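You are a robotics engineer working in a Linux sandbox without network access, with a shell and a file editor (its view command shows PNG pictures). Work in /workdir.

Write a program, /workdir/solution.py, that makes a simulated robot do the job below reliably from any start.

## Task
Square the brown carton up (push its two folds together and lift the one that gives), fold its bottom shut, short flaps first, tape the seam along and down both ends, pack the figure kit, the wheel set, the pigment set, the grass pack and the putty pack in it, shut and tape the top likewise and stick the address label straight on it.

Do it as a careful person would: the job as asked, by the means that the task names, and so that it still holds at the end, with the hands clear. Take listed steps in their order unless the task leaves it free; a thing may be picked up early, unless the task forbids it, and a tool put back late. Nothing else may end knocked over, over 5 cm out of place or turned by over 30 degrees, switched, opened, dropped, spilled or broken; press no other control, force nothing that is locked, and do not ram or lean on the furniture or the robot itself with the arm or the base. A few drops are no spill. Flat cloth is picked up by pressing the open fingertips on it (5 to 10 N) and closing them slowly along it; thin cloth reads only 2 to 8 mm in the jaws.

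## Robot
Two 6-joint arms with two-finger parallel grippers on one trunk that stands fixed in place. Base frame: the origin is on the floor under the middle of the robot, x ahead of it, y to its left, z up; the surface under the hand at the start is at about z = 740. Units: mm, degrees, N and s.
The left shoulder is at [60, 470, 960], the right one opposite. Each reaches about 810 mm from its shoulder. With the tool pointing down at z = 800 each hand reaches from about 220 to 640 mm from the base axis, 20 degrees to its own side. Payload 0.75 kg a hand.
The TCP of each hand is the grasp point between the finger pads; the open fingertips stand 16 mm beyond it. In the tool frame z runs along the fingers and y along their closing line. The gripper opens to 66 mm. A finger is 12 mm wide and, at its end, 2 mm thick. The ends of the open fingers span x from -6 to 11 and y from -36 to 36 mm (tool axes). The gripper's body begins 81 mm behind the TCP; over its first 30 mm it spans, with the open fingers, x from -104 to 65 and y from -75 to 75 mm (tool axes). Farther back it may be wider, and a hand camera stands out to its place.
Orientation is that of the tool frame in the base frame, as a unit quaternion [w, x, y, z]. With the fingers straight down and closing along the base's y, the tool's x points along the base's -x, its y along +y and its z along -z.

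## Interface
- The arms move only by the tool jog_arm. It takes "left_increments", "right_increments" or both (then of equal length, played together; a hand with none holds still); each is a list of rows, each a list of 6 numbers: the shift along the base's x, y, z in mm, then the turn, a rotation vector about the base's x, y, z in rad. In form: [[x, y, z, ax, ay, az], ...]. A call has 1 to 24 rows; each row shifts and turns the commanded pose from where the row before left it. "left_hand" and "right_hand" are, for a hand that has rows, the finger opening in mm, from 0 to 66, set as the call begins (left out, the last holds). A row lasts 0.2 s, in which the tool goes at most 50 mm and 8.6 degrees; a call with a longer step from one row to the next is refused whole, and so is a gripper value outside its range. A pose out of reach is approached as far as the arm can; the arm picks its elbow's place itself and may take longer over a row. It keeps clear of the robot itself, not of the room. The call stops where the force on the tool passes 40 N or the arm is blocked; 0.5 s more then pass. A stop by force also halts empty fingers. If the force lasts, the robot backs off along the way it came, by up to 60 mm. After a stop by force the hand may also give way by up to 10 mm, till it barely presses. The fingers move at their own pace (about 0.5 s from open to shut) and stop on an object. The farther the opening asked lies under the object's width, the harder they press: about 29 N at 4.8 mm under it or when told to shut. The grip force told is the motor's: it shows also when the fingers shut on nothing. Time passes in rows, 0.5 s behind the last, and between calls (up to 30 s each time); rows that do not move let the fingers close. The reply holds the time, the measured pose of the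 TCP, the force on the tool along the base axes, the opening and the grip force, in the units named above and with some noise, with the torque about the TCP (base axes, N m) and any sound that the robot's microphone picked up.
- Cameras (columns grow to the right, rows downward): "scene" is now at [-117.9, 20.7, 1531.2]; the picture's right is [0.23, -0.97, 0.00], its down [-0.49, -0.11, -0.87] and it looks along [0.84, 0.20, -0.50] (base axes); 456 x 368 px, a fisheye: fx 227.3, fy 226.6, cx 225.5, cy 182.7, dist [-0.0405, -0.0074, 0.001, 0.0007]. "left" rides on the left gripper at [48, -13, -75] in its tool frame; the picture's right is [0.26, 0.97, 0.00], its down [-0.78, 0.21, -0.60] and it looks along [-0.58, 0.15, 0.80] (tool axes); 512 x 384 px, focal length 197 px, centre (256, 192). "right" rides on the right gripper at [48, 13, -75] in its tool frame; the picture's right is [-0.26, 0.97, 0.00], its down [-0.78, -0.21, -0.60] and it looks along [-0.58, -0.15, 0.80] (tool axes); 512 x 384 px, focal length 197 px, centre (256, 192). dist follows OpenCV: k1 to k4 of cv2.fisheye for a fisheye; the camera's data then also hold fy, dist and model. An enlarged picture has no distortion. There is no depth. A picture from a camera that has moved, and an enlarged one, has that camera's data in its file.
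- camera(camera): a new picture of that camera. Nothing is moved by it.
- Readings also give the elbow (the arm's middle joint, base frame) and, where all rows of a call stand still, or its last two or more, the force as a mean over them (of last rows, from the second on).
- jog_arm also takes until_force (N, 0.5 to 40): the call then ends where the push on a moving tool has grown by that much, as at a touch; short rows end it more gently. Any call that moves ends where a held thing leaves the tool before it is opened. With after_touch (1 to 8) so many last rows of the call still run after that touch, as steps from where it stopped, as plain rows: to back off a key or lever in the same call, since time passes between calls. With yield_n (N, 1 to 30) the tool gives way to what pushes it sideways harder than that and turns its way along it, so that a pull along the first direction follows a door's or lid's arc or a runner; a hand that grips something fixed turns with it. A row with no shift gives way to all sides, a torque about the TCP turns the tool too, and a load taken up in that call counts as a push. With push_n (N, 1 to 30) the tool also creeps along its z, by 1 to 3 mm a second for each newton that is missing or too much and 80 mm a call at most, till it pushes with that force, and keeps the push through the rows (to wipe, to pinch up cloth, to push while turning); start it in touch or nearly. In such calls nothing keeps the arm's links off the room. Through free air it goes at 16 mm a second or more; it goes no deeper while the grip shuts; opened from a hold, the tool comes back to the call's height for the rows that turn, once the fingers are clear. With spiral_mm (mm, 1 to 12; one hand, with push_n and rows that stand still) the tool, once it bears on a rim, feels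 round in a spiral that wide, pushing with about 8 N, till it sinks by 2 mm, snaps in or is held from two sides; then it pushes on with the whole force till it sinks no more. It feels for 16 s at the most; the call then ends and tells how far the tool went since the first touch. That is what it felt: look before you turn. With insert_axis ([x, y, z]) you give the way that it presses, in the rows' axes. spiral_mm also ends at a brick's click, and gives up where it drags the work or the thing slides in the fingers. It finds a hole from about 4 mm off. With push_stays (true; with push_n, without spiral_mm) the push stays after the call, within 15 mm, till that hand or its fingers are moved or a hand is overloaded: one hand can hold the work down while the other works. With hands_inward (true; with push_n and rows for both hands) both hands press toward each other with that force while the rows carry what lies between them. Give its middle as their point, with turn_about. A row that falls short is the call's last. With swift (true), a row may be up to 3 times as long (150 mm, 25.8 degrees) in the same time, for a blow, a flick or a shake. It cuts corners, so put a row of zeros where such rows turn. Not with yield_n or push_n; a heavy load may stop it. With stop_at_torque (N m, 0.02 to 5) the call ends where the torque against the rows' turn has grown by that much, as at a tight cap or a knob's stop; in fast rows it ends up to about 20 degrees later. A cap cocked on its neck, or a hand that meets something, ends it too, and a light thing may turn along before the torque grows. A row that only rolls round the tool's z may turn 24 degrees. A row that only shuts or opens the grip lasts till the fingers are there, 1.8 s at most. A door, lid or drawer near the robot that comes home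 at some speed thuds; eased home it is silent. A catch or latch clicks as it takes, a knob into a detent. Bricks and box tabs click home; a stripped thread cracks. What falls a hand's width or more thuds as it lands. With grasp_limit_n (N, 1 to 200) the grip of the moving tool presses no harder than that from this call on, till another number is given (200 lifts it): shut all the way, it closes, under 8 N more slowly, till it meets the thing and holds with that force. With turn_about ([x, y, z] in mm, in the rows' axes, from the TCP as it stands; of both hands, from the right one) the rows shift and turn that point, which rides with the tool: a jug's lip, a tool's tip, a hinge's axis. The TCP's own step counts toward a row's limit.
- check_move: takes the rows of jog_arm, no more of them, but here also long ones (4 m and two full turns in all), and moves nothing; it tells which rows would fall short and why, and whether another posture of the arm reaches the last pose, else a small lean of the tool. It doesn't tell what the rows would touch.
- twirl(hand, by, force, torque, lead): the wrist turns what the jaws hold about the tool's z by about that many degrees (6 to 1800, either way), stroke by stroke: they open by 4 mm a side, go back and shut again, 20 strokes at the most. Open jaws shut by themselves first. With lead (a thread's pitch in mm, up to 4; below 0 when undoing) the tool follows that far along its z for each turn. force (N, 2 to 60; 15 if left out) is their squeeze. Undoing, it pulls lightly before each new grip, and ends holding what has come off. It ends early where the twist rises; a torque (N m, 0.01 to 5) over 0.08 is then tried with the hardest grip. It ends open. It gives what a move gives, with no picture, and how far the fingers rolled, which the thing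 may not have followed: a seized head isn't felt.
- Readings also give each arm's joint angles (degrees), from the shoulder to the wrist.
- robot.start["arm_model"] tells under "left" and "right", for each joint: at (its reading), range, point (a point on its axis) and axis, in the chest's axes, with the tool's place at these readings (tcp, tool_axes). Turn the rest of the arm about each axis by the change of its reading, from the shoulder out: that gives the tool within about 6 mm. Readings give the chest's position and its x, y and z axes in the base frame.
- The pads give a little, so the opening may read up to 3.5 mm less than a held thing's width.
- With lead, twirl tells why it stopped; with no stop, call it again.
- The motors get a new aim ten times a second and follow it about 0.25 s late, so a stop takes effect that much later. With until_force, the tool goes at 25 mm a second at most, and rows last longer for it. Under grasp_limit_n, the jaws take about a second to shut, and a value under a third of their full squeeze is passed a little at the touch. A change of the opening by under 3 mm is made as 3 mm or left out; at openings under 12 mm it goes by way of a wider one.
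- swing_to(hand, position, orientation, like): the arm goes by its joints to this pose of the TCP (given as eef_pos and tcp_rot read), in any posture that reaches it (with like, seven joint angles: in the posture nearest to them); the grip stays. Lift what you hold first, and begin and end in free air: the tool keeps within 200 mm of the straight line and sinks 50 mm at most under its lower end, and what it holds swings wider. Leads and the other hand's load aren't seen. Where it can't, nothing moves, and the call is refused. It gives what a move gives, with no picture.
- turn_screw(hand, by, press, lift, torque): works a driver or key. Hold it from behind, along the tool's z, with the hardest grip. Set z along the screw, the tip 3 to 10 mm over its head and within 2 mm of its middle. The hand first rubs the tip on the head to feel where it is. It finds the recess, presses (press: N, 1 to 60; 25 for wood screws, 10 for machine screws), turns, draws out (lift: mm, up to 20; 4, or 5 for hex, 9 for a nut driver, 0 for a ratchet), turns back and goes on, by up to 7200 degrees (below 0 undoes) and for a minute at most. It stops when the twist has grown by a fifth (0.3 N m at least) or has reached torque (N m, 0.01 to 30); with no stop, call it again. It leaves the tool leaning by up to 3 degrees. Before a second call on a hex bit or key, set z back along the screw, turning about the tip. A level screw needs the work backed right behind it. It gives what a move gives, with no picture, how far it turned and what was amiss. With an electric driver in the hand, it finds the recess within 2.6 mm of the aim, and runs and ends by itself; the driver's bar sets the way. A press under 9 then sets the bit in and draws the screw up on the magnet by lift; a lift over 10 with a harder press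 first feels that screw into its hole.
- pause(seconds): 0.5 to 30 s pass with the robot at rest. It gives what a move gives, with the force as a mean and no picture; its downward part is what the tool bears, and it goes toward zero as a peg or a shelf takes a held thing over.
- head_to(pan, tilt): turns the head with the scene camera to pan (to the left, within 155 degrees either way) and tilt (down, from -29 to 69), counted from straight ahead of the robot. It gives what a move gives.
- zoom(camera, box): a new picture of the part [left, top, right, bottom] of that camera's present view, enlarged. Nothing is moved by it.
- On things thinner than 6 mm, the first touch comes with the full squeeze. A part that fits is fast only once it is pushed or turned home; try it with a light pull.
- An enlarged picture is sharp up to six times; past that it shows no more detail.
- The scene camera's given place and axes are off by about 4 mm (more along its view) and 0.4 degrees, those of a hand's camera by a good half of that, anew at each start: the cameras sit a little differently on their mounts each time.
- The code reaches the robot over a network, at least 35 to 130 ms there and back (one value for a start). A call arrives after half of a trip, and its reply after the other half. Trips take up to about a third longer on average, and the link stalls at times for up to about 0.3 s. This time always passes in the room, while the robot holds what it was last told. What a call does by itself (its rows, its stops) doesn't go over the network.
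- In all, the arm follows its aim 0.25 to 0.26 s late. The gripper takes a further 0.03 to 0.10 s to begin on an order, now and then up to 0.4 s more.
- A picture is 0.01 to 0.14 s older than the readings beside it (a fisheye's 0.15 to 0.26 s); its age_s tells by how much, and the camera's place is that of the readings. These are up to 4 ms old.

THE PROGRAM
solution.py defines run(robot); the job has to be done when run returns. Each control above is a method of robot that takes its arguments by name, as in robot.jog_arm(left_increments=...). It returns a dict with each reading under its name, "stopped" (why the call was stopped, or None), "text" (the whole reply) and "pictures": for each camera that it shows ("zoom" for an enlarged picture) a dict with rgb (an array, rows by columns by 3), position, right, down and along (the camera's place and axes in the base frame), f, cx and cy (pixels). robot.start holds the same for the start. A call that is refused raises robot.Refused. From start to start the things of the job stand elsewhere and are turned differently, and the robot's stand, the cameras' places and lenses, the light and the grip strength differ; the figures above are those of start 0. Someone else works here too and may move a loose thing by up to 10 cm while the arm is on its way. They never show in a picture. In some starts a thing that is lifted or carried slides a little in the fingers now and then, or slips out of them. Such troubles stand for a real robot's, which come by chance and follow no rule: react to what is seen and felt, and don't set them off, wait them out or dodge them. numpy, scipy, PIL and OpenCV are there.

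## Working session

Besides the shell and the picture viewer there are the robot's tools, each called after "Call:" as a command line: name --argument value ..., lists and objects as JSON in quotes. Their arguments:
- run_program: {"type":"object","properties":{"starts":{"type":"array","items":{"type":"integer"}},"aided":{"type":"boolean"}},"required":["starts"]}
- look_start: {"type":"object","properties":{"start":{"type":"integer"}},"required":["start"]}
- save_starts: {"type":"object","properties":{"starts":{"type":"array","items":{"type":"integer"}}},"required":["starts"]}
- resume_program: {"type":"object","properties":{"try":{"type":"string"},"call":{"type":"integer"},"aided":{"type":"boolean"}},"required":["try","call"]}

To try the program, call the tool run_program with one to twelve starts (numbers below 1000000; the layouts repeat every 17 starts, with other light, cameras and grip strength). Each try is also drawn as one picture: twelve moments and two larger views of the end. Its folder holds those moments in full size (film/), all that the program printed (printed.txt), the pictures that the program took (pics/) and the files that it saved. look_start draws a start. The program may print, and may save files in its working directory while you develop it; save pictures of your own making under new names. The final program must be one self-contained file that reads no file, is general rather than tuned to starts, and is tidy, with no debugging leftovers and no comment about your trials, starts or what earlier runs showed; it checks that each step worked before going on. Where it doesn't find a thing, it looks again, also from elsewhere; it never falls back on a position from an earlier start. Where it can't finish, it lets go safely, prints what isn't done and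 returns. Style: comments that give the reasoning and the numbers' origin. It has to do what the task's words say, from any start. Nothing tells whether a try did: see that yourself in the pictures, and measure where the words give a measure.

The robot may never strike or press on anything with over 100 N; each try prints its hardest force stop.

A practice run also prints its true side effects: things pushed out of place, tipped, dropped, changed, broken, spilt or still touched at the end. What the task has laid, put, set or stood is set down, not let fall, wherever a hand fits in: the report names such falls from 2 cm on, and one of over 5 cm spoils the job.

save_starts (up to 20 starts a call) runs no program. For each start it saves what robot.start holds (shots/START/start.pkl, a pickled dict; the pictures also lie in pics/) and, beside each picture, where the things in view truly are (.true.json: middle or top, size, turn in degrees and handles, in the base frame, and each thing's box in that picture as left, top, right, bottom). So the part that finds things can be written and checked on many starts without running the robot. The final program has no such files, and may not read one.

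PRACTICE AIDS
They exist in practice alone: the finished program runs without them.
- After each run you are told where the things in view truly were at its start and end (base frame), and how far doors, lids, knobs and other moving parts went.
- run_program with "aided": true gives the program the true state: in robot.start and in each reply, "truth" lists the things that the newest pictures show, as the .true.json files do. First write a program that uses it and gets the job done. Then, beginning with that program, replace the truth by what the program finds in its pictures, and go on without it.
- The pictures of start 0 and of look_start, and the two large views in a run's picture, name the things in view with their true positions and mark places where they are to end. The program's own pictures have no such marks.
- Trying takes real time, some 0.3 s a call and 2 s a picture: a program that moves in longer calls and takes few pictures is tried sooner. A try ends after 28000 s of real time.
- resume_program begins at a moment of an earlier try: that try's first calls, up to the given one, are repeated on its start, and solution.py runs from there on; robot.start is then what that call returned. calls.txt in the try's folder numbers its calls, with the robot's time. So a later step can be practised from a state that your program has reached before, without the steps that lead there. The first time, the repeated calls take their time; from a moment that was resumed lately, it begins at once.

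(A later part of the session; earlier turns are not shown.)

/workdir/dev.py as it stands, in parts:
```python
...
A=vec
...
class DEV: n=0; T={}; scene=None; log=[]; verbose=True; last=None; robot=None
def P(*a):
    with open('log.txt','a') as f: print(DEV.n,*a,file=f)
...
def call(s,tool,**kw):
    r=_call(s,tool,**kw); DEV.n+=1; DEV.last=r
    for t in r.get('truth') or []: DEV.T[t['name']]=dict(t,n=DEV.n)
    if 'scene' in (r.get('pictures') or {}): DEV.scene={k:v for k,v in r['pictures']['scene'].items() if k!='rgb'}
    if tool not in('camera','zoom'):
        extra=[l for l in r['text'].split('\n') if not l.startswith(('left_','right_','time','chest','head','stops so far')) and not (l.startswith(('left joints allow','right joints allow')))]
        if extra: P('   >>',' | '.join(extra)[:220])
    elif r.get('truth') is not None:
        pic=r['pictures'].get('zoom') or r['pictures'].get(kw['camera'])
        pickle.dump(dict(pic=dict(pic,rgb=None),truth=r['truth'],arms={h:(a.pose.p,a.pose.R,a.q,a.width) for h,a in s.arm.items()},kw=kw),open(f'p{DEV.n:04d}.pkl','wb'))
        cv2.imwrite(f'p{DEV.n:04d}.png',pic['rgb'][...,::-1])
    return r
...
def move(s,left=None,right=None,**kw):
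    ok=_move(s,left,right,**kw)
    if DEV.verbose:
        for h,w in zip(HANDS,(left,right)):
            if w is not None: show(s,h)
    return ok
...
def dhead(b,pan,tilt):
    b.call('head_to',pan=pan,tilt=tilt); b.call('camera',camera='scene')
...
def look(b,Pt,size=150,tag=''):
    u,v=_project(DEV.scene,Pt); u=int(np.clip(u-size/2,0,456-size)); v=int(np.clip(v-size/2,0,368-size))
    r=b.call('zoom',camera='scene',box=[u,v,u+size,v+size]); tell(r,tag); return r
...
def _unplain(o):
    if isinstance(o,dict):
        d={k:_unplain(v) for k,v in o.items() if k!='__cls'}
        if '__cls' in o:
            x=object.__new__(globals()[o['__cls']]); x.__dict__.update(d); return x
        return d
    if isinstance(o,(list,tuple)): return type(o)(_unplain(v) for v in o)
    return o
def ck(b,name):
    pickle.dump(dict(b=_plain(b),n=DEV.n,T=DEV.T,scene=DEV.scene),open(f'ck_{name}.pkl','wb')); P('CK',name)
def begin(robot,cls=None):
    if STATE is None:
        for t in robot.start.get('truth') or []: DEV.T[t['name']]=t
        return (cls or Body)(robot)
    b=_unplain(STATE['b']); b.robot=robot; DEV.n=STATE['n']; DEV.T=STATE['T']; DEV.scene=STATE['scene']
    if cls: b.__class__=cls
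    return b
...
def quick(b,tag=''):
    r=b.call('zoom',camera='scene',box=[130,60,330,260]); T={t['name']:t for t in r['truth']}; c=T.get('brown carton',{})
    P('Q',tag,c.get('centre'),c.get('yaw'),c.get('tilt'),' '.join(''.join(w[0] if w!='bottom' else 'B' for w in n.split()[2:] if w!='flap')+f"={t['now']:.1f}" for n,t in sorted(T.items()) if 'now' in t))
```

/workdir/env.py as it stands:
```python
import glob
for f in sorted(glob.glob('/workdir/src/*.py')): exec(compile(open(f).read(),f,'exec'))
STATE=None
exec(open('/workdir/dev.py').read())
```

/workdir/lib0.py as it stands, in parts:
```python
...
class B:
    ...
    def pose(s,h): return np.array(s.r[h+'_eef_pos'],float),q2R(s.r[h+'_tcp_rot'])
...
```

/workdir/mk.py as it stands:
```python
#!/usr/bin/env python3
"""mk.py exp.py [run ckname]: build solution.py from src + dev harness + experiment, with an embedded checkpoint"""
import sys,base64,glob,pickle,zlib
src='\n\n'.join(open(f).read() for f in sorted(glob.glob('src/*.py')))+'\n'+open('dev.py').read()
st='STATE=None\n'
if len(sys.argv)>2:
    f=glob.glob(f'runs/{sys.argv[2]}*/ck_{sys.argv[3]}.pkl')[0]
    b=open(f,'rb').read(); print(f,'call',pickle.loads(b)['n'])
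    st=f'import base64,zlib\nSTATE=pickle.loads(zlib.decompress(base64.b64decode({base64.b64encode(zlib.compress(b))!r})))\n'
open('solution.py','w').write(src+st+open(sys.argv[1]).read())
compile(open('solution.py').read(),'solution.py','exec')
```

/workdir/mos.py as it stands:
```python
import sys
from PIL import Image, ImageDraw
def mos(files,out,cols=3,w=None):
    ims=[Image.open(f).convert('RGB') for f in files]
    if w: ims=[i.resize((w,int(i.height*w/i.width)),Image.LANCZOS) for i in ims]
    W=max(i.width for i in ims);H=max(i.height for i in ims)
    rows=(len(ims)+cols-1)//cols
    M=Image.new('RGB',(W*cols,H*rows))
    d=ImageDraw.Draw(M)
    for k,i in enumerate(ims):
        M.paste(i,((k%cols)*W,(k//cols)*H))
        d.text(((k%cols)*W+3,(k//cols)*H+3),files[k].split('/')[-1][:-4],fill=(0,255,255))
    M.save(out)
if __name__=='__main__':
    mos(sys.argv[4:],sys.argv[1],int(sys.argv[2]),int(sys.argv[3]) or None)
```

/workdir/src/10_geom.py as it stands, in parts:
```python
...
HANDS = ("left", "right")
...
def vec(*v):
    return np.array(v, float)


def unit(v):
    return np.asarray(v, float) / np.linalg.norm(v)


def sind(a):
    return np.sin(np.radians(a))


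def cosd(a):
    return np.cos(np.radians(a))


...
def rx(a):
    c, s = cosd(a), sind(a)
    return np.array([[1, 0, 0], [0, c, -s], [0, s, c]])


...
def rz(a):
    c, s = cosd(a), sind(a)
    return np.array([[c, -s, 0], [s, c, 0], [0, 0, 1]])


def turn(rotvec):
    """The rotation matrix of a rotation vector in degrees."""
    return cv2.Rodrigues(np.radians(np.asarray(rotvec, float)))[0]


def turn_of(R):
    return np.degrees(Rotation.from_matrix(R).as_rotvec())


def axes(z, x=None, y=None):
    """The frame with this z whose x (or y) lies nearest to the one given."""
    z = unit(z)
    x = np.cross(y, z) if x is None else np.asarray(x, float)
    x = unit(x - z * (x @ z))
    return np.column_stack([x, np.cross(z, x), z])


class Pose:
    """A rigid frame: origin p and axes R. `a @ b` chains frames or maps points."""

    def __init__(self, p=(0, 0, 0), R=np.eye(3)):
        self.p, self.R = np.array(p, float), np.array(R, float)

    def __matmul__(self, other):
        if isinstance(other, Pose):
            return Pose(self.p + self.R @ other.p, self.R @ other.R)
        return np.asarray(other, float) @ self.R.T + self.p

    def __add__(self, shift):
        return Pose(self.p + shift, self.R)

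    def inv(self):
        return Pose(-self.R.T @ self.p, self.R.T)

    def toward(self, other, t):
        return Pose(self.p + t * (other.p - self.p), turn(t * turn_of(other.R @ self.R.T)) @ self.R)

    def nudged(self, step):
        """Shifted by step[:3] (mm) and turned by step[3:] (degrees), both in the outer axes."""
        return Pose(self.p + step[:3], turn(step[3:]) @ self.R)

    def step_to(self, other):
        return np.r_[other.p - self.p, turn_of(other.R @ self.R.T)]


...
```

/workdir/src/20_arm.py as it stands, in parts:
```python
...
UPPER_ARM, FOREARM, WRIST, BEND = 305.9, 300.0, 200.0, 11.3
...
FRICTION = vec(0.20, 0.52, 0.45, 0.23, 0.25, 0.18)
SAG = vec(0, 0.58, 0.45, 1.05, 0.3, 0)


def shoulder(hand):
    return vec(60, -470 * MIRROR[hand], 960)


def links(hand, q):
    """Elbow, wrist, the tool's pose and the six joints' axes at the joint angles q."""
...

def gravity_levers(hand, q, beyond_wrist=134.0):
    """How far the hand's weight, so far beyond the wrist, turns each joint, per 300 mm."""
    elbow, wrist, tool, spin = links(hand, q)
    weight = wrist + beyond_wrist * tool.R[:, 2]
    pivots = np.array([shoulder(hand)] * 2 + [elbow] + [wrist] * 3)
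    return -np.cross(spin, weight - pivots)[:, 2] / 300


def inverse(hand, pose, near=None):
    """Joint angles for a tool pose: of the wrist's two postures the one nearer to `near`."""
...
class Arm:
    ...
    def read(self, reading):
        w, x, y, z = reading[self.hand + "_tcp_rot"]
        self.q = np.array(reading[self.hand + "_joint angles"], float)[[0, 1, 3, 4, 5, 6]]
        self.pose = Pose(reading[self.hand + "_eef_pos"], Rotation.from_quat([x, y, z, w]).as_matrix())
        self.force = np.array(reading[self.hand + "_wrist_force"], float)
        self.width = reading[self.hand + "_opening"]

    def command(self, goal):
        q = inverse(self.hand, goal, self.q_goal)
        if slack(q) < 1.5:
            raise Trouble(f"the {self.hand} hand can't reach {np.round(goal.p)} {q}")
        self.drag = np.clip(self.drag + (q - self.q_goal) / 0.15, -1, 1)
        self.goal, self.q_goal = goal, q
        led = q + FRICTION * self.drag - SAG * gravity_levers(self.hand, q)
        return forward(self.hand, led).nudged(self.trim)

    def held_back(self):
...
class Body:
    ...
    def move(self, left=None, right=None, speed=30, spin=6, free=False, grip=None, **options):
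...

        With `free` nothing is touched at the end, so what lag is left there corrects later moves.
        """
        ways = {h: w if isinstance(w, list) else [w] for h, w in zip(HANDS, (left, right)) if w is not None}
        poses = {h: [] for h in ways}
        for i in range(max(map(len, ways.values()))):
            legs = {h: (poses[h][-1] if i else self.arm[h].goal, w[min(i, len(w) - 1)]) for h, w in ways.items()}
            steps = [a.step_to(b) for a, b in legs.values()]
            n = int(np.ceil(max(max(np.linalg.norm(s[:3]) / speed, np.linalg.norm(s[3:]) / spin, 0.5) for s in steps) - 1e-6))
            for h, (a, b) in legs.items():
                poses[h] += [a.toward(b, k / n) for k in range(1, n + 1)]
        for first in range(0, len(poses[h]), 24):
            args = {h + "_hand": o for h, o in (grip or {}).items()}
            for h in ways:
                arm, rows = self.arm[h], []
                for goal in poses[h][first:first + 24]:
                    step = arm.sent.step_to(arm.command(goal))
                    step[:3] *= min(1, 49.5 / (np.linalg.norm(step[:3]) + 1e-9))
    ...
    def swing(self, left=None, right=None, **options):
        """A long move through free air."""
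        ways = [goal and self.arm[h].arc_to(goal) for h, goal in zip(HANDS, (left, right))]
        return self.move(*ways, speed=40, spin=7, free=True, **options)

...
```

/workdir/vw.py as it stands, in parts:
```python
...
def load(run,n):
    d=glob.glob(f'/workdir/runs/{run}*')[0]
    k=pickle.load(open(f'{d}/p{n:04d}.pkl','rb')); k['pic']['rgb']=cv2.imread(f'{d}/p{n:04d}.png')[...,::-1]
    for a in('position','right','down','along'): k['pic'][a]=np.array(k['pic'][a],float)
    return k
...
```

View /workdir/start0/pics/000_scene.png

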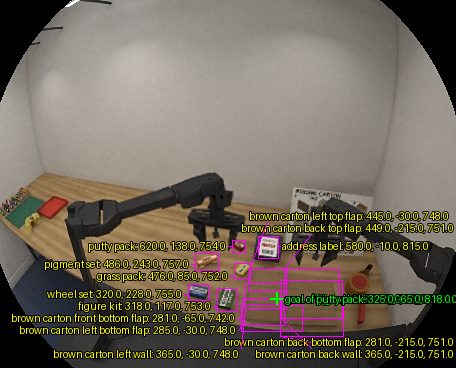

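```bash
cd /workdir && python3 - <<'E'
import json,glob
f=glob.glob('shots/0/**/*scene*.true.json',recursive=True)[0]
for x in json.load(open(f))['things']: print(x)
E
cat runs/030_start0/printed.txt | head; cat runs/030_start0/calls.txt | tail -5; python3 mos.py v/a.png 4 380 runs/030_start0/p0021.png runs/030_start0/p0031.png runs/030_start0/p0032.png runs/030_start0/p0033.png; cat vw.py
```

```text
{'name': 'brown carton', 'centre': [365.0, -65.0, 742.0], 'size': [220.0, 91.0, 4.0], 'yaw': -90.0, 'tilt': 0, 'foot_top_z': [740.0, 743.0]}
{'name': 'figure kit', 'centre': [318.0, 117.0, 753.0], 'size': [84.0, 52.0, 26.0], 'yaw': 177.0, 'tilt': 0, 'foot_top_z': [740.0, 766.0], 'box': [217, 288, 236, 311]}
{'name': 'brown carton inside', 'top': [325.0, -65.0, 818.0], 'size': [208.0, 138.0], 'yaw': -90.0}
{'name': 'wheel set', 'centre': [320.0, 228.0, 755.0], 'size': [66.0, 44.0, 30.0], 'yaw': 90.0, 'tilt': 0, 'foot_top_z': [740.0, 770.0], 'box': [188, 284, 208, 300]}
{'name': 'pigment set', 'centre': [486.0, 243.0, 757.0], 'size': [88.0, 34.0, 34.0], 'yaw': -48.0, 'tilt': 0, 'foot_top_z': [740.0, 774.0], 'box': [195, 253, 218, 270]}
{'name': 'grass pack', 'centre': [476.0, 85.0, 752.0], 'size': [58.0, 42.0, 24.0], 'yaw': -24.0, 'tilt': 0, 'foot_top_z': [740.0, 764.0], 'box': [234, 263, 250, 278]}
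{'name': 'putty pack', 'centre': [620.0, 138.0, 754.0], 'size': [78.0, 30.0, 28.0], 'yaw': 61.0, 'tilt': 0, 'foot_top_z': [740.0, 768.0], 'box': [232, 240, 245, 252]}
{'name': 'address label', 'centre': [580.0, -10.0, 815.0], 'size': [76.0, 114.0, 0.0], 'yaw': -90.0, 'tilt': 0, 'foot_top_z': [814.0, 816.0], 'box': [258, 236, 278, 258]}
{'name': 'brown carton back bottom flap', 'centre': [281.0, -215.0, 751.0], 'handles': [[251.0, -251.0, 751.0]], 'moves': 'turns', 'axis': [0.0, -1.0, 0.0], 'pivot': [319.0, -215.0, 751.0], 'now': 0.0, 'shut_open': [90.0, 0.0], 'box': [280, 297, 343, 336]}
{'name': 'brown carton back wall', 'centre': [365.0, -215.0, 751.0], 'moves': 'turns', 'axis': [-1.0, 0.0, 0.0], 'pivot': [365.0, -325.0, 749.0], 'now': 178.0, 'shut_open': [90.0, 0.0], 'box': [281, 280, 342, 318]}
{'name': 'brown carton front bottom flap', 'centre': [281.0, -65.0, 742.0], 'handles': [[251.0, -29.0, 742.0]], 'moves': 'turns', 'axis': [0.0, 1.0, 0.0], 'pivot': [319.0, -65.0, 742.0], 'now': 0.0, 'shut_open': [90.0, 0.0], 'box': [241, 305, 302, 331]}
{'name': 'brown carton left bottom flap', 'centre': [285.0, -30.0, 748.0], 'handles': [[255.0, -54.0, 749.0]], 'moves': 'turns', 'axis': [0.0, -1.0, 0.03], 'pivot': [323.0, -30.0, 748.0], 'now': 0.0, 'shut_open': [90.0, 0.0], 'box': [242, 299, 284, 325]}
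{'name': 'brown carton left wall', 'centre': [365.0, -30.0, 748.0], 'moves': 'turns', 'axis': [-1.0, 0.0, 0.0], 'pivot': [365.0, -105.0, 749.0], 'now': 2.0, 'shut_open': [90.0, 0.0], 'box': [245, 283, 286, 308]}
{'name': 'brown carton back top flap', 'centre': [449.0, -215.0, 751.0], 'handles': [[479.0, -215.0, 751.0]], 'moves': 'turns', 'axis': [0.0, 1.0, 0.0], 'pivot': [411.0, -215.0, 751.0], 'now': 0.0, 'shut_open': [90.0, 0.0], 'box': [284, 268, 338, 298]}
{'name': 'brown carton front top flap', 'centre': [449.0, -65.0, 742.0], 'handles': [[479.0, -65.0, 742.0]], 'moves': 'turns', 'axis': [0.0, -1.0, 0.0], 'pivot': [411.0, -65.0, 742.0], 'now': 0.0, 'shut_open': [90.0, 0.0]}
{'name': 'brown carton left top flap', 'centre': [445.0, -30.0, 748.0], 'handles': [[475.0, -30.0, 748.0]], 'moves': 'turns', 'axis': [0.0, 1.0, -0.03], 'pivot': [407.0, -30.0, 748.0], 'now': 0.0, 'shut_open': [90.0, 0.0], 'box': [249, 269, 286, 291]}
29 34.0 s zoom
30 34.1 s zoom
31 34.2 s zoom
32 34.4 s camera
33 34.5 s camera
import pickle,glob,cv2,numpy as np
exec(open('/workdir/env.py').read())
def load(run,n):
    d=glob.glob(f'/workdir/runs/{run}*')[0]
    k=pickle.load(open(f'{d}/p{n:04d}.pkl','rb')); k['pic']['rgb']=cv2.imread(f'{d}/p{n:04d}.png')[...,::-1]
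    for a in('position','right','down','along'): k['pic'][a]=np.array(k['pic'][a],float)
    return k
def ray(p,u,v): return unit(p['along']+(u-p['cx'])/p['f']*p['right']+(v-p['cy'])/p['f']*p['down'])
def atz(p,u,v,z): r=ray(p,u,v); return p['position']+r*(z-p['position'][2])/r[2]
def ortho(p,c,z,half=(170,90),s=4,yaw=0):
    """top view at height z; picture right = frame x, up = frame y"""
    u,v=np.meshgrid(np.arange(-half[0],half[0],1/s),-np.arange(-half[1],half[1],1/s))
    Pw=np.stack([u,v,0*u],-1)@rz(yaw).T+A(c[0],c[1],z)
    m=_project(p,Pw).astype(np.float32)
    im=cv2.remap(np.ascontiguousarray(p['rgb']),m[...,0],m[...,1],cv2.INTER_CUBIC)
    for k in range(-400,400,20):
        x=int((k+half[0])*s); y=int((half[1]-k)*s)
        if 0<=x<im.shape[1]: cv2.line(im,(x,0),(x,8),(0,255,255),1); cv2.putText(im,str(k),(x-10,20),0,.35,(0,255,255))
        if 0<=y<im.shape[0]: cv2.line(im,(0,y),(8,y),(0,255,255),1); cv2.putText(im,str(k),(10,y+4),0,.35,(0,255,255))
    return im
def save(im,n='a'): cv2.imwrite(f'/workdir/v/{n}.png',np.ascontiguousarray(im[...,::-1]))
```

View /workdir/v/a.png

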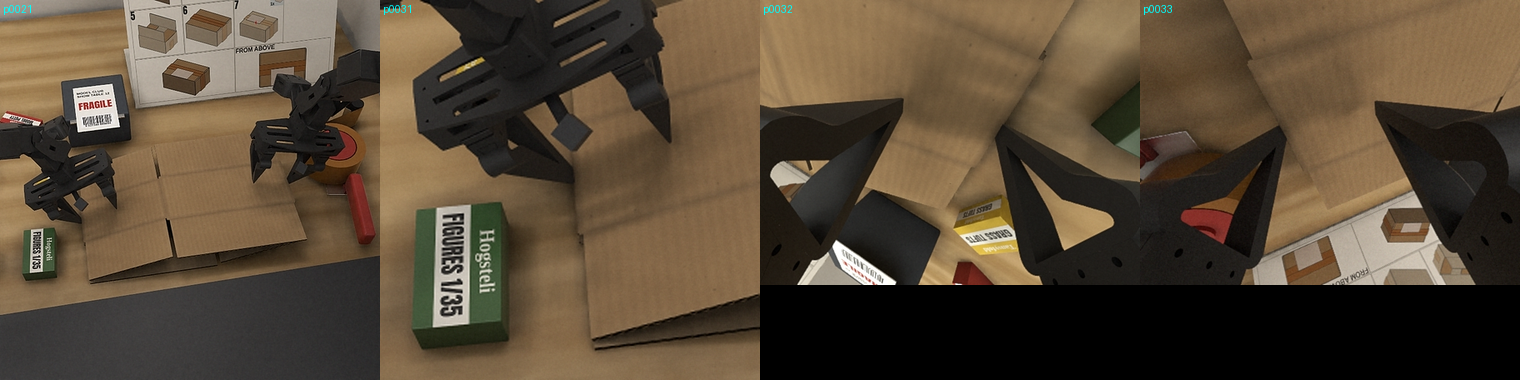

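```bash
cd /workdir && python3 - <<'E'
s=open('dev.py').read()
s=s.replace("""    if tool not in('camera','zoom'):
""","""    if tool=='jog_arm':
        with open('tr.pkl','ab') as f: pickle.dump(dict(n=DEV.n,stopped=r['stopped'],**{h:dict(sent=(a.sent.p,a.sent.R),q=a.q,pose=(a.pose.p,a.pose.R),F=a.force,T=r[h+'_ft_torque'],moved=h+'_increments' in kw) for h,a in s.arm.items()}),f)
    if tool not in('camera','zoom'):
""")
open('dev.py','w').write(s)
E
cat > e1.py <<'E'
def at(pt,R,local): return Pose(A(*pt)-R@A(*local),R)
def run(robot):
    b=begin(robot); L,R=b.arm['left'],b.arm['right']; DEV.verbose=False
    RR=axes(-Z,y=Y)
    LP=A(7.5,0,16); RP=A(2.5,-33,16)
    l=lambda y,z,a=22: at((365,y,z),rx(-a)@rz(90)@RR,LP); r=lambda y,z,a=18: at((365,y,z),rx(a)@RR,RP)
    def st(tag): quick(b,tag); P('   tips',L.pose@LP,R.pose@RP,L.force,R.force)
    dhead(b,-10,58)
    b.swing(left=l(58,900),right=r(-340,900),grip={'left':0})
    b.move(left=l(58,760),right=r(-340,760),free=True)
    b.move(left=l(58,740.5),right=r(-340,737),speed=4); st('touch')
    zl,zr=(L.pose@LP)[2],(R.pose@RP)[2]+9.5
    b.move(left=l(58,zl+8),right=r(-340,zr+8),speed=4)
    b.move(left=l(57,zl+.5),right=r(-339,zr),speed=4); st('ready'); ck(b,'a')
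    b.move(left=l(30,zl+.5),right=r(-312,zr),speed=4); st('sq')
    b.move(left=l(24,zl+.5),right=r(-306,zr),speed=4); st('sq')
    b.move(left=l(24,zl+.5),right=r(-303,zr+36),speed=2); st('lift')
    b.call('pause',seconds=3); st('pause')
    look(b,A(365,-140,790),150);look(b,A(365,40,760),40); ck(b,'b')
E
python3 mk.py e1.py; grep -h -o '"now": [0-9.]*' shots/*/pics/*scene.true.json | sort | uniq -c
```

```text
      2 "now": 
     96 "now": 0.0
     17 "now": 178.0
     17 "now": 2.0
```

Call:
run_program --starts '[0]' --aided true

```text
start 0: the program ran to its end; ended at 25 s after 19 calls; force stops 0; side effects: show carton is still touched; show carton right is still touched; show carton back is still touched; show carton left is still touched; picture: runs/031_start0/film.png
truly, at the start (base frame, mm): brown carton middle [365.0, -65.0, 742.0], turned -90.0 degrees; figure kit middle [318.0, 117.0, 753.0], turned 177.0 degrees; brown carton inside top [325.0, -65.0, 818.0], turned -90.0 degrees; wheel set middle [320.0, 228.0, 755.0], turned 90.0 degrees; pigment set middle [486.0, 243.0, 757.0], turned -48.0 degrees; grass pack middle [476.0, 85.0, 752.0], turned -24.0 degrees; putty pack middle [620.0, 138.0, 754.0], turned 61.0 degrees; address label middle [580.0, -10.0, 815.0], turned -90.0 degrees; brown carton back bottom flap middle [281.0, -215.0, 751.0], turned to 0.0 degrees (shut 90.0, open 0.0); brown carton back wall middle [365.0, -215.0, 751.0], turned to 178.0 degrees (shut 90.0, open 0.0); brown carton front bottom flap middle [281.0, -65.0, 742.0], turned to 0.0 degrees (shut 90.0, open 0.0); brown carton left bottom flap middle [285.0, -30.0, 748.0], turned to 0.0 degrees (shut 90.0, open 0.0); brown carton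 left wall middle [365.0, -30.0, 748.0], turned to 2.0 degrees (shut 90.0, open 0.0); brown carton back top flap middle [449.0, -215.0, 751.0], turned to 0.0 degrees (shut 90.0, open 0.0); brown carton front top flap middle [449.0, -65.0, 742.0], turned to 0.0 degrees (shut 90.0, open 0.0); brown carton left top flap middle [445.0, -30.0, 748.0], turned to 0.0 degrees (shut 90.0, open 0.0)
truly, at the end (base frame, mm): brown carton middle [378.0, -69.0, 742.0], turned -91.0 degrees; figure kit middle [315.0, 118.0, 753.0], turned 176.0 degrees; brown carton inside top [338.0, -68.0, 819.0], turned -91.0 degrees; wheel set middle [320.0, 228.0, 755.0], turned 90.0 degrees; pigment set middle [486.0, 243.0, 757.0], turned -48.0 degrees; grass pack middle [476.0, 85.0, 752.0], turned -24.0 degrees; putty pack middle [620.0, 138.0, 754.0], turned 61.0 degrees; address label middle [580.0, -10.0, 815.0], turned -90.0 degrees; brown carton back wall middle [374.0, -214.0, 785.0], turned to 164.8 degrees (shut 90.0, open 0.0); brown carton left wall middle [378.0, -31.0, 766.0], turned to 15.2 degrees (shut 90.0, open 0.0); brown carton right bottom flap middle [293.0, -250.0, 761.0], turned to -0.0 degrees (shut 90.0, open 0.0); brown carton left top flap middle [458.0, -33.0, 766.0], turned to 0.0 degrees (shut 90.0, open 0.0); brown carton back top flap middle [458.0, -216.0, 785.0], turned to 0.0 degrees (shut 90.0, open 0.0); brown carton left bottom flap middle [299.0, -29.0, 766.0], turned to 0.0 degrees (shut 90.0, open 0.0); brown carton back bottom flap middle [290.0, -212.0, 785.0], turned to 0.0 degrees (shut 90.0, open 0.0); brown carton front top flap middle [461.0, -71.0, 742.0], turned to -0.0 degrees (shut 90.0, open 0.0)
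truly, parts that move: brown carton back bottom flap turns from 90 (shut) to 0 (open) degrees: 0 at the start, 0 to 0 on the way, 0 at the end; brown carton back wall turns from 90 (shut) to 0 (open) degrees: 178 at the start, 164.8 to 178 on the way, 164.8 at the end; brown carton front bottom flap turns from 90 (shut) to 0 (open) degrees: 0 at the start, 0 to 0 on the way, 0 at the end; brown carton left bottom flap turns from 90 (shut) to 0 (open) degrees: 0 at the start, 0 to 0 on the way, 0 at the end; brown carton left wall turns from 90 (shut) to 0 (open) degrees: 2 at the start, 2 to 15.2 on the way, 15.2 at the end; brown carton back top flap turns from 90 (shut) to 0 (open) degrees: 0 at the start, 0 to 0 on the way, 0 at the end; brown carton front top flap turns from 90 (shut) to 0 (open) degrees: 0 at the start, 0 to 0 on the way, -0 at the end; brown carton left top flap turns from 90 (shut) to 0 (open) degrees: 0 at the start, 0 to 0 on the way, 0 at the end
```

```bash
cd /workdir && ./S 2 456
```

```text
/workdir/runs/031_start0/
6 Q touch [365.0, -65.0, 742.0] -90.0 0 bB=0.0 bt=0.0 bw=178.0 ft=0.0 lB=0.0 lt=0.0 lw=2.0
6    tips [366.6  58.9 741.4] [ 364.9 -340.9  741.2] [-2.4  3.2  6.8] [-5.7 -4.8 26.6]
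9 Q ready [365.0, -65.0, 742.0] -90.0 0 bB=0.0 bt=0.0 bw=178.0 ft=0.0 lB=0.0 lt=0.0 lw=2.0
9    tips [366.2  58.2 741.5] [ 364.2 -339.3  750.1] [-6.8  7.5  5.8] [-1.   0.1  4.1]
9 CK a
11 Q sq [372.0, -67.0, 742.0] -91.0 0 bB=0.0 bt=0.0 bw=178.0 ft=-0.0 lB=0.0 lt=0.0 lw=2.0
11    tips [372.9  40.5 741.3] [ 367.8 -325.6  749.4] [-10.9  21.2  12. ] [-10.1 -13.2   6.4]
13 Q sq [376.0, -68.0, 742.0] -91.0 0 bB=0.0 bt=0.0 bw=178.0 ft=-0.0 lB=0.0 lt=0.0 lw=2.0
13    tips [378.   40.1 741.2] [ 369.6 -326.   748.7] [-11.8  25.   12.1] [-10.9 -16.2  10.3]
15 Q lift [377.0, -68.0, 742.0] -91.0 0 bB=0.0 bt=0.0 bw=165.2 ft=-0.0 lB=0.0 lt=0.0 lw=14.8 rB=-0.0
15    tips [379.1  39.8 741.2] [ 370.6 -322.7  781.8] [-9.2 19.4 10.7] [  0.6 -10.8  -7.7]
17 Q pause [378.0, -69.0, 742.0] -91.0 0 bB=0.0 bt=0.0 bw=164.9 ft=-0.0 lB=0.0 lt=0.0 lw=15.1 rB=-0.0
17    tips [379.6  39.6 741.2] [ 371.6 -322.8  783. ] [-8.4 18.8 10.7] [  0.4 -12.2  -6.6]
18 T  C[378, -69, 742] yaw-91 tilt0 In[338, -68, 819] bB=0 bt=0 bw=165 ft=-0 lB=0 lt=0 lw=15 rB=-0
19 T  C[378, -69, 742] yaw-91 tilt0 In[338, -68, 819] bB=0 bt=0 bw=165 ft=-0 gun[394, -433, 769] -10 0 lB=0 lt=0 lw=15
19 CK b
```

```bash
cd /workdir && cat > e1.py <<'E'
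def at(pt,R,local): return Pose(A(*pt)-R@A(*local),R)
def run(robot):
    b=begin(robot); L,R=b.arm['left'],b.arm['right']; DEV.verbose=False
    RR=axes(-Z,y=Y)
    LP=A(7.5,0,16); RP=A(2.5,-33,16)
    l=lambda y,z,a=22: at((365,y,z),rx(-a)@rz(90)@RR,LP); r=lambda y,z,a=18: at((372,y,z),rx(a)@RR,RP)
    def st(tag): quick(b,tag); P('   tips',L.pose@LP,R.pose@RP,L.force,R.force)
    zl=741.9
    def corner(t,pre=0,rad=0,by=-177):
        d=unit(A(220+150*cosd(t),-150*sind(t)))
        return r(by-(150-rad)*cosd(t)+pre*d[0],745+(150-rad)*sind(t)+pre*d[1]*.3)
    b.move(left=[l(28,zl),l(30,zl)],right=[corner(22,14),corner(30,12)],speed=4); st('30')
    b.move(left=[l(30,zl)],right=[corner(t,10) for t in (37,45)],speed=6); st('45')
    b.move(left=[l(30,zl)],right=[corner(t,8) for t in (52,60)],speed=6); st('60')
    b.move(left=[l(30,zl)],right=[corner(t,6,3) for t in (65,70)],speed=6); st('70')
    look(b,A(365,-100,820),170); ck(b,'a')
    b.move(left=[l(45,zl+2),l(70,zl+40),l(120,zl+100)],speed=10); st('left')
    b.move(right=[corner(t,4,4) for t in (80,90)],speed=6); st('90')
    look(b,A(365,-100,820),170); ck(b,'b')
    b.move(right=[corner(t,0,4) for t in (80,70)]+[corner(60,0,-20)],speed=6); st('rel')
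    b.call('pause',seconds=5); st('pause')
    look(b,A(365,-100,820),170)
E
python3 mk.py e1.py 031 b
```

```text
runs/031_start0/ck_b.pkl call 19
```

Call:
resume_program --try "031_start0" --call 19 --aided true

```text
start 0: the program ran to its end; ended at 50 s after 19 calls; force stops 0; side effects: none; picture: runs/032_start0/film.png
truly, at the start (base frame, mm): brown carton middle [365.0, -65.0, 742.0], turned -90.0 degrees; figure kit middle [318.0, 117.0, 753.0], turned 177.0 degrees; brown carton inside top [325.0, -65.0, 818.0], turned -90.0 degrees; wheel set middle [320.0, 228.0, 755.0], turned 90.0 degrees; pigment set middle [486.0, 243.0, 757.0], turned -48.0 degrees; grass pack middle [476.0, 85.0, 752.0], turned -24.0 degrees; putty pack middle [620.0, 138.0, 754.0], turned 61.0 degrees; address label middle [580.0, -10.0, 815.0], turned -90.0 degrees; brown carton back bottom flap middle [281.0, -215.0, 751.0], turned to 0.0 degrees (shut 90.0, open 0.0); brown carton back wall middle [365.0, -215.0, 751.0], turned to 178.0 degrees (shut 90.0, open 0.0); brown carton front bottom flap middle [281.0, -65.0, 742.0], turned to 0.0 degrees (shut 90.0, open 0.0); brown carton left bottom flap middle [285.0, -30.0, 748.0], turned to 0.0 degrees (shut 90.0, open 0.0); brown carton left wall middle [365.0, -30.0, 748.0], turned to 2.0 degrees (shut 90.0, open 0.0); brown carton back top flap middle [449.0, -215.0, 751.0], turned to 0.0 degrees (shut 90.0, open 0.0); brown carton front top flap middle [449.0, -65.0, 742.0], turned to 0.0 degrees (shut 90.0, open 0.0); brown carton left top flap middle [445.0, -30.0, 748.0], turned to 0.0 degrees (shut 90.0, open 0.0)
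truly, at the end (base frame, mm): brown carton middle [374.0, 0.0, 756.0], turned -91.0 degrees; figure kit middle [314.0, 118.0, 753.0], turned 176.0 degrees; brown carton inside top [334.0, -9.0, 832.0], turned -91.0 degrees; wheel set middle [320.0, 228.0, 755.0], turned 90.0 degrees; pigment set middle [486.0, 243.0, 757.0], turned -48.0 degrees; grass pack middle [479.0, 93.0, 752.0], turned -18.0 degrees; putty pack middle [620.0, 138.0, 754.0], turned 61.0 degrees; address label middle [580.0, -10.0, 815.0], turned -90.0 degrees; brown carton left wall middle [374.0, 35.0, 788.0], turned to 18.5 degrees (shut 90.0, open 0.0); brown carton left bottom flap middle [294.0, 37.0, 788.0], turned to 0.1 degrees (shut 90.0, open 0.0); brown carton left top flap middle [454.0, 34.0, 788.0], turned to 0.0 degrees (shut 90.0, open 0.0); brown carton back wall middle [370.0, -148.0, 788.0], turned to 161.5 degrees (shut 90.0, open 0.0); brown carton back top flap middle [454.0, -150.0, 788.0], turned to 0.0 degrees (shut 90.0, open 0.0); brown carton back bottom flap middle [287.0, -146.0, 788.0], turned to 0.1 degrees (shut 90.0, open 0.0); brown carton front bottom flap middle [290.0, 1.0, 757.0], turned to 0.9 degrees (shut 90.0, open 0.0); brown carton right bottom flap middle [290.0, -182.0, 756.0], turned to 0.5 degrees (shut 90.0, open 0.0)
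truly, parts that move: brown carton back bottom flap turns from 90 (shut) to 0 (open) degrees: 0 at the start, 0 to 0.1 on the way, 0.1 at the end; brown carton back wall turns from 90 (shut) to 0 (open) degrees: 178 at the start, 107.1 to 178 on the way, 161.5 at the end; brown carton front bottom flap turns from 90 (shut) to 0 (open) degrees: 0 at the start, 0 to 0.9 on the way, 0.9 at the end; brown carton left bottom flap turns from 90 (shut) to 0 (open) degrees: 0 at the start, 0 to 0.1 on the way, 0.1 at the end; brown carton left wall turns from 90 (shut) to 0 (open) degrees: 2 at the start, 2 to 72.9 on the way, 18.5 at the end; brown carton back top flap turns from 90 (shut) to 0 (open) degrees: 0 at the start, 0 to 0 on the way, 0 at the end; brown carton front top flap turns from 90 (shut) to 0 (open) degrees: 0 at the start, 0 to 0 on the way, -0 at the end; brown carton left top flap turns from 90 (shut) to 0 (open) degrees: 0 at the start, 0 to 0 on the way, 0 at the end
```

```bash
cd /workdir && ./S 3 456
```

```text
/workdir/runs/032_start0/
21 Q 30 [379.0, -69.0, 742.0] -90.0 0 bB=0.0 bt=0.0 bw=151.0 ft=-0.0 lB=0.0 lt=0.0 lw=29.0 rB=-0.0
21    tips [379.3  39.5 741.5] [ 377.8 -310.5  815.9] [10.2 -2.9 -0.7] [-0.9 -9.2 -6.1]
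23 Q 45 [379.0, -69.0, 743.0] -90.0 0 bB=0.0 bt=0.0 bw=135.0 ft=-0.0 lB=0.0 lt=0.0 lw=45.0 rB=-0.0
23    tips [379.   39.9 741.5] [ 378.4 -286.7  849.4] [ 8.9 -2.7 -1.1] [-2.6 -9.1 -2.3]
25 Q 60 [380.0, -70.0, 743.0] -90.0 1 bB=0.0 bt=0.0 bw=117.9 lB=0.0 lt=0.0 lw=62.1 rB=-0.0 rw=62.1
25    tips [378.7  40.3 741.5] [ 379.6 -254.5  875.3] [ 6.5 -1.4  0.4] [-4.9 -7.2  2.5]
27 Q 70 [380.0, -70.0, 743.0] -90.0 1 bB=0.0 bt=0.0 bw=107.2 lB=0.0 lt=0.0 lw=72.8 rt=-0.0 rw=72.8
27    tips [378.5  40.4 741.4] [ 379.8 -228.4  887.3] [ 6.8 -1.1 -0.3] [-7.9 -9.   7. ]
28 T  C[380, -70, 743] yaw-90 tilt1 In[340, -71, 820] bB=0 bt=0 bw=107 lB=0 lt=0 lw=73 rt=-0 rw=73
28 CK a
30 Q left [374.0, 0.0, 756.0] -91.0 7 bB=0.1 bt=0.0 bw=161.5 fB=0.9 lB=0.1 lt=0.0 lw=18.5 rB=0.5
30    tips [365.  120.9 837.8] [ 374.7 -221.7  883.6] [ 8.9 -7.9 -4.4] [-4.2 -3.5  0.9]
32 Q 90 [374.0, 0.0, 756.0] -91.0 7 bB=0.1 bt=0.0 bw=161.5 fB=0.9 lB=0.1 lt=0.0 lw=18.5 rB=0.5
32    tips [364.5 121.3 837.8] [ 373.3 -173.8  890.5] [ 8.1 -6.  -4.8] [-8.  -7.3 -1.6]
33 T  C[374, 0, 756] yaw-91 tilt7 In[334, -9, 832] bB=0 bt=0 bw=162 fB=1 lB=0 lt=0 lw=18 rB=0
33 CK b
35 Q rel [374.0, 0.0, 756.0] -91.0 7 bB=0.1 bt=0.0 bw=161.5 fB=0.9 lB=0.1 lt=0.0 lw=18.5 rB=0.5
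35    tips [364.2 121.6 838.3] [ 374.  -262.   889.7] [ 5.8 -6.6 -4.9] [ 9.7  6.5 -2.9]
37 Q pause [374.0, 0.0, 756.0] -91.0 7 bB=0.1 bt=0.0 bw=161.5 fB=0.9 lB=0.1 lt=0.0 lw=18.5 rB=0.5
37    tips [363.8 122.  838.7] [ 372.9 -262.6  889.6] [ 5.3 -4.6 -3.6] [ 8.8  4.4 -2. ]
38 T  C[374, 0, 756] yaw-91 tilt7 In[334, -9, 832] bB=0 bt=0 bw=162 fB=1 lB=0 lt=0 lw=18 rB=0
```

View /workdir/v/a.png

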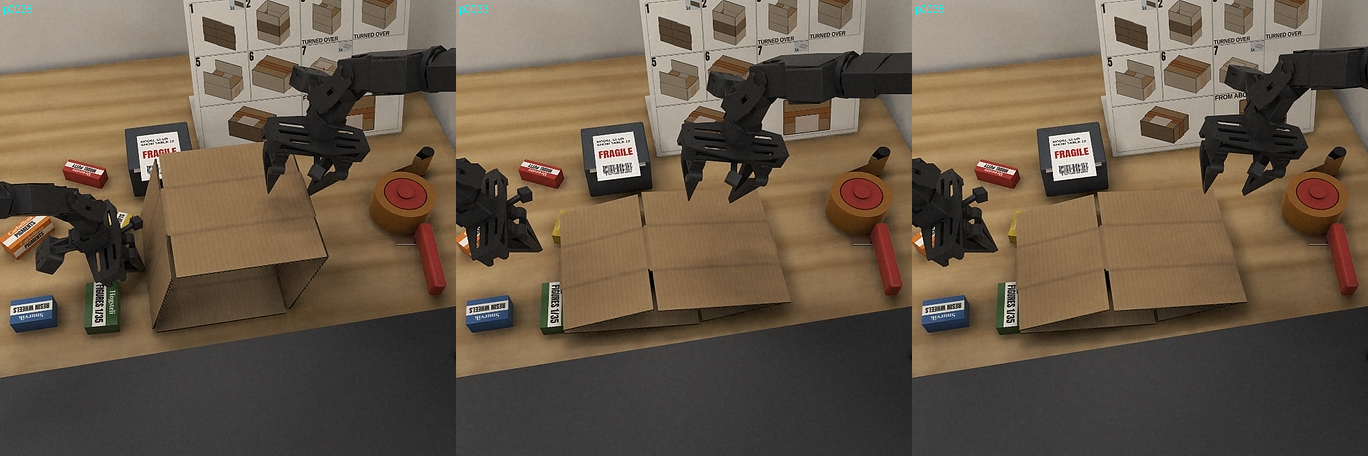

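```bash
cd /workdir && cat > t.py <<'E'
import pickle,glob
exec(open('env.py').read())
rows=[]
for f in sorted(glob.glob('runs/03[12]*/tr.pkl')):
    with open(f,'rb') as fh:
        while True:
            try: rows.append(pickle.load(fh))
            except EOFError: break
np.set_printoptions(precision=2,suppress=True,linewidth=200)
for h in HANDS:
  for r in rows:
    a=r[h]; q=a['q']; qs=inverse(h,Pose(*a['sent']),q); qm=inverse(h,Pose(*a['pose']),q)
    e,w,t,spin=links(h,q); piv=np.array([shoulder(h)]*2+[e]+[w]*3)
    F=np.array(a['F']); T=np.array(a['T'])
    tau=np.array([spin[i]@(np.cross((t.p-piv[i])/1000,F)+T) for i in range(6)])
    d=qs-qm+SAG*gravity_levers(h,q)
    print(h[0],r['n'],d,tau)
E
python3 t.py
```

```text
l 3 [-0.07  0.38  0.88  0.11 -0.43  0.14] [ 0.07 -1.73 -1.82  0.16 -0.43 -0.05]
l 4 [ 0.05  0.28  1.15  0.43 -0.78 -0.41] [ 0.28 -2.2  -2.17  0.24 -0.48 -0.09]
l 5 [ 0.13  0.47  0.54  0.66 -0.73 -0.56] [ 0.14 -2.33  0.05 -0.03  0.76 -0.07]
l 7 [ 0.13 -1.15  0.54 -0.63  0.37  0.69] [-0.85  1.67 -2.61  0.17 -2.13  0.05]
l 8 [ 0.17  0.37  0.03  0.85 -0.6  -0.92] [ 0.53 -0.65  2.69 -0.26  1.8  -0.06]
l 10 [ 1.71  0.54 -0.17  0.7  -0.92 -0.14] [-2.26 -1.67  5.48 -0.87  3.1   0.1 ]
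l 12 [ 2.45  0.63 -0.25  1.16 -1.23 -0.21] [-3.18 -1.1   6.65 -1.16  3.63  0.09]
l 14 [ 2.5   0.55 -0.09  1.19 -1.17 -0.43] [-2.4  -1.27  5.06 -0.92  3.02  0.06]
l 20 [ 1.73 -0.78  1.07  0.56 -0.54  0.03] [-3.22 -1.26 -3.08 -0.38 -1.79 -0.07]
l 22 [ 1.73 -0.71  0.9   0.49 -0.44  0.04] [-2.76 -0.97 -2.7  -0.35 -1.66 -0.08]
l 24 [ 1.74 -0.64  0.76  0.43 -0.37  0.11] [-2.17 -1.31 -2.2  -0.35 -1.28 -0.12]
l 26 [ 1.73 -0.65  0.8   0.52 -0.51  0.  ] [-2.38 -0.84 -1.9  -0.36 -1.17 -0.08]
l 29 [ 0.04 -1.15  0.67 -0.51  0.41  0.31] [-0.76  0.4  -3.39  0.34 -2.38  0.09]
l 31 [ 0.04 -1.05  0.51 -0.54  0.47  0.35] [-1.04  0.85 -2.54  0.14 -2.02  0.08]
l 34 [ 0.06 -0.94  0.43 -0.56  0.43  0.44] [-0.09  1.08 -1.97  0.35 -1.58  0.11]
r 3 [-0.62 -1.57  0.61  0.69 -0.08 -0.45] [-0.75  0.17 -3.39  0.16 -2.01  0.01]
r 4 [-0.43 -0.45  0.94  0.92 -0.39 -0.71] [ 0.37 -1.23 -1.07  0.16  0.07 -0.08]
r 5 [-0.08  0.39  0.98  1.48 -1.26 -2.38] [-0.53 -6.84 -0.59 -0.18  1.68  0.14]
r 7 [-0.4  -1.68  0.52  0.59  0.17 -1.  ] [-0.19  1.54 -0.57 -0.03 -1.04 -0.  ]
r 8 [-0.27 -0.34  0.57  1.02 -0.17 -1.47] [ 0.38 -0.96 -0.05 -0.03  0.54 -0.1 ]
r 10 [ 2.09 -0.38 -0.13  1.46 -0.66 -1.28] [-2.53  0.75  5.39 -1.15  1.94  0.25]
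r 12 [ 3.14 -0.38 -0.35  1.47 -0.52 -1.24] [-3.41 -0.23  5.51 -1.41  2.03  0.28]
r 14 [ 3.08 -1.98 -0.22  1.11  0.09 -0.35] [-3.76  3.11  2.85 -1.44 -0.45  0.19]
r 20 [ 2.34 -1.73 -0.18  0.9   0.12 -0.29] [-2.98  2.54  2.94 -1.44  0.04  0.1 ]
r 22 [ 1.95 -1.4   0.01  1.09 -0.28 -0.75] [-2.57  1.33  2.84 -1.3   0.73  0.13]
r 24 [ 1.7  -0.42 -0.03  0.45 -0.03 -0.07] [-1.27 -0.61  1.89 -0.73  1.16  0.09]
r 26 [ 1.33  0.18  0.44  0.39 -0.46 -0.19] [-0.9  -2.38  1.69 -0.59  1.85  0.06]
r 29 [ 0.14 -0.45  0.57  0.35 -0.44 -0.13] [ 0.1  -0.04  1.6  -0.26  1.07 -0.05]
r 31 [ 0.29 -0.44  0.36 -0.16 -0.55  0.09] [ 0.19  0.89  3.62 -0.25  1.84  0.02]
r 34 [-0.14 -1.84  1.    0.27  0.1   0.12] [-0.26  0.34 -3.32  0.21 -2.47 -0.06]
```

```bash
cd /workdir && cat > t.py <<'E'
import pickle,glob,sys
exec(open('env.py').read())
rows=[]
for f in sorted(glob.glob('runs/*/tr.pkl')):
    with open(f,'rb') as fh:
        while True:
            try: rows.append(pickle.load(fh))
            except EOFError: break
np.set_printoptions(precision=2,suppress=True,linewidth=200)
M=[];Fs=[];MT=[];Ts=[]
for h in HANDS:
  for r in rows:
    if r['stopped']: continue
    a=r[h]; q=a['q']; qs=inverse(h,Pose(*a['sent']),q); qm=inverse(h,Pose(*a['pose']),q)
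    e,w,t,spin=links(h,q); piv=np.array([shoulder(h)]*2+[e]+[w]*3)
    J=np.hstack([np.cross(spin,(t.p-piv)/1000),spin])  # tau=J@W
    Ji=np.linalg.inv(J); d=qs-qm; g=gravity_levers(h,q)
    B=np.hstack([Ji*(-d),Ji*(-g)])
    M.append(B[:3]);Fs.append(a['F']);MT.append(B[3:]);Ts.append(a['T'])
M=np.vstack(M);Fs=np.concatenate(Fs)
k=np.linalg.lstsq(M,Fs,rcond=None)[0]; print(k, np.std(M@k-Fs),np.std(Fs),len(Fs))
MT=np.vstack(MT);Ts=np.concatenate(Ts); print(np.std(MT@k-Ts),np.std(Ts),np.std(MT@k))
E
python3 t.py
```

```text
[ 1.23  2.79  3.68  0.42  0.   -0.07  0.    3.37 -0.03  1.42  3.25  0.  ] 3.8002945662348795 8.230410412340055 90
1.1231903946822923 0.19962916237147268 1.1271833039320913
```

```bash
cd /workdir && python3 - <<'E'
s=open('src/10_geom.py').read()
s=s.replace('''    """A rigid frame: origin p and axes R. `a @ b` chains frames or maps points."""

    def __init__(self, p=(0, 0, 0), R=np.eye(3)):
        self.p, self.R = np.array(p, float), np.array(R, float)
''','''    """A rigid frame: origin p and axes R. `a @ b` chains frames or maps points.

    As a way point of a tool it also tells with what force (N) the fingertips push there.
    """

    def __init__(self, p=(0, 0, 0), R=np.eye(3), force=(0, 0, 0)):
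        self.p, self.R, self.force = np.array(p, float), np.array(R, float), np.array(force, float)
''')
s=s.replace('''        return Pose(self.p + shift, self.R)
''','''        return Pose(self.p + shift, self.R, self.force)

    def pushing(self, force):
        return Pose(self.p, self.R, force)
''')
s=s.replace('''        return Pose(self.p + t * (other.p - self.p), turn(t * turn_of(other.R @ self.R.T)) @ self.R)
''','''        return self.nudged(t * self.step_to(other)).pushing(self.force + t * (other.force - self.force))
''')
open('src/10_geom.py','w').write(s)
s=open('src/20_arm.py').read()
s=s.replace('''SAG = vec(0, 0.58, 0.45, 1.05, 0.3, 0)
''','''SAG = vec(0, 0.58, 0.45, 1.05, 0.3, 0)
STIFFNESS = vec(1200, 6700, 5700, 1600, 3500, 300)      # N mm a degree
''')
s=s.replace('''def gravity_levers(hand, q, beyond_wrist=134.0):
    """How far the hand's weight, so far beyond the wrist, turns each joint, per 300 mm."""
    elbow, wrist, tool, spin = links(hand, q)
    weight = wrist + beyond_wrist * tool.R[:, 2]
    pivots = np.array([shoulder(hand)] * 2 + [elbow] + [wrist] * 3)
    return -np.cross(spin, weight - pivots)[:, 2] / 300
''','''def torques(hand, q, force, beyond_wrist=WRIST + 16):
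    """The joints' torques (N mm) that make a point on the tool's axis push with this force."""
    elbow, wrist, tool, spin = links(hand, q)
    pivots = np.array([shoulder(hand)] * 2 + [elbow] + [wrist] * 3)
    return np.cross(spin, wrist + beyond_wrist * tool.R[:, 2] - pivots) @ force


def gravity_levers(hand, q):
    """How far the hand's weight, 134 mm beyond the wrist, turns each joint, per 300 mm."""
    return torques(hand, q, -Z, 134) / 300
''')
s=s.replace('''        led = q + FRICTION * self.drag - SAG * gravity_levers(self.hand, q)
''','''        led = q + FRICTION * self.drag - SAG * gravity_levers(self.hand, q)
        led += torques(self.hand, q, goal.force) / STIFFNESS
''')
s=s.replace('''            n = int(np.ceil(max(max(np.linalg.norm(s[:3]) / speed, np.linalg.norm(s[3:]) / spin, 0.5) for s in steps) - 1e-6))
''','''            n = max(max(np.linalg.norm(s[:3]) / speed, np.linalg.norm(s[3:]) / spin, 0.5) for s in steps)
            n = int(np.ceil(max(n, *(np.linalg.norm(b.force - a.force) / 3 for a, b in legs.values())) - 1e-6))
''')
open('src/20_arm.py','w').write(s)
s=open('dev.py').read()
s=s.replace("x=object.__new__(globals()[o['__cls']]); x.__dict__.update(d); return x","x=object.__new__(globals()[o['__cls']]); x.__dict__.update(d)\n            if o['__cls']=='Pose' and 'force' not in d: x.force=np.zeros(3)\n            return x")
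s+='''def at(pt,R,local,F=(0,0,0)): return Pose(A(*pt)-R@A(*local),R,F)
RR=axes(-Z,y=Y)
'''
open('dev.py','w').write(s)
E
cat > e1.py <<'E'
def run(robot):
    b=begin(robot); L,R=b.arm['left'],b.arm['right']; DEV.verbose=False
    LP=A(7.5,0,16); RP=A(2.5,-33,16)
    l=lambda y,F,z=741.9,a=22: at((379,y,z),rx(-a)@rz(90)@RR,LP,F)
    def st(tag): quick(b,tag); P('   tips',L.pose@LP,R.pose@RP,L.force,R.force)
    def corner(t,by,fy,fz): return at((379,by-150*cosd(t),744+150*sind(t)),rx(18)@RR,RP,(0,fy,-fz))
    b.move(left=l(40,(0,-6,0)),right=corner(73,-184,6,4),speed=2); st('73')
    b.move(left=l(-30,(0,-6,0),743),right=corner(73,-254,6,4),speed=8); st('shift')
    b.move(left=l(-30,(0,-6,0),743,32),right=[corner(t,-254,6,6) for t in(78,84)],speed=4,spin=3); st('84')
    b.move(left=l(-30,(0,-2,0),743,32),right=corner(84,-254,4,15),speed=4,spin=3); st('press')
    look(b,A(365,-100,820),170); ck(b,'a')
    b.move(left=[l(-10,(0,0,0),750,32),l(20,(0,0,0),800,32),l(150,(0,0,0),900,22)],speed=10); st('left')
    b.move(right=[corner(t,-254,3,15) for t in (90,)],speed=4); st('90')
    look(b,A(365,-100,820),170); ck(b,'b')
    b.move(right=[corner(t,-254,2,15) for t in (95,100)],speed=4); st('100')
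    b.move(right=[corner(t,-254,0,12) for t in (105,110)],speed=4); st('110')
    b.move(right=[corner(t,-254,0,10) for t in (115,120)],speed=4); st('120')
    look(b,A(365,-100,820),170); ck(b,'c')
E
python3 mk.py e1.py 032 a
```

```text
runs/032_start0/ck_a.pkl call 28
```

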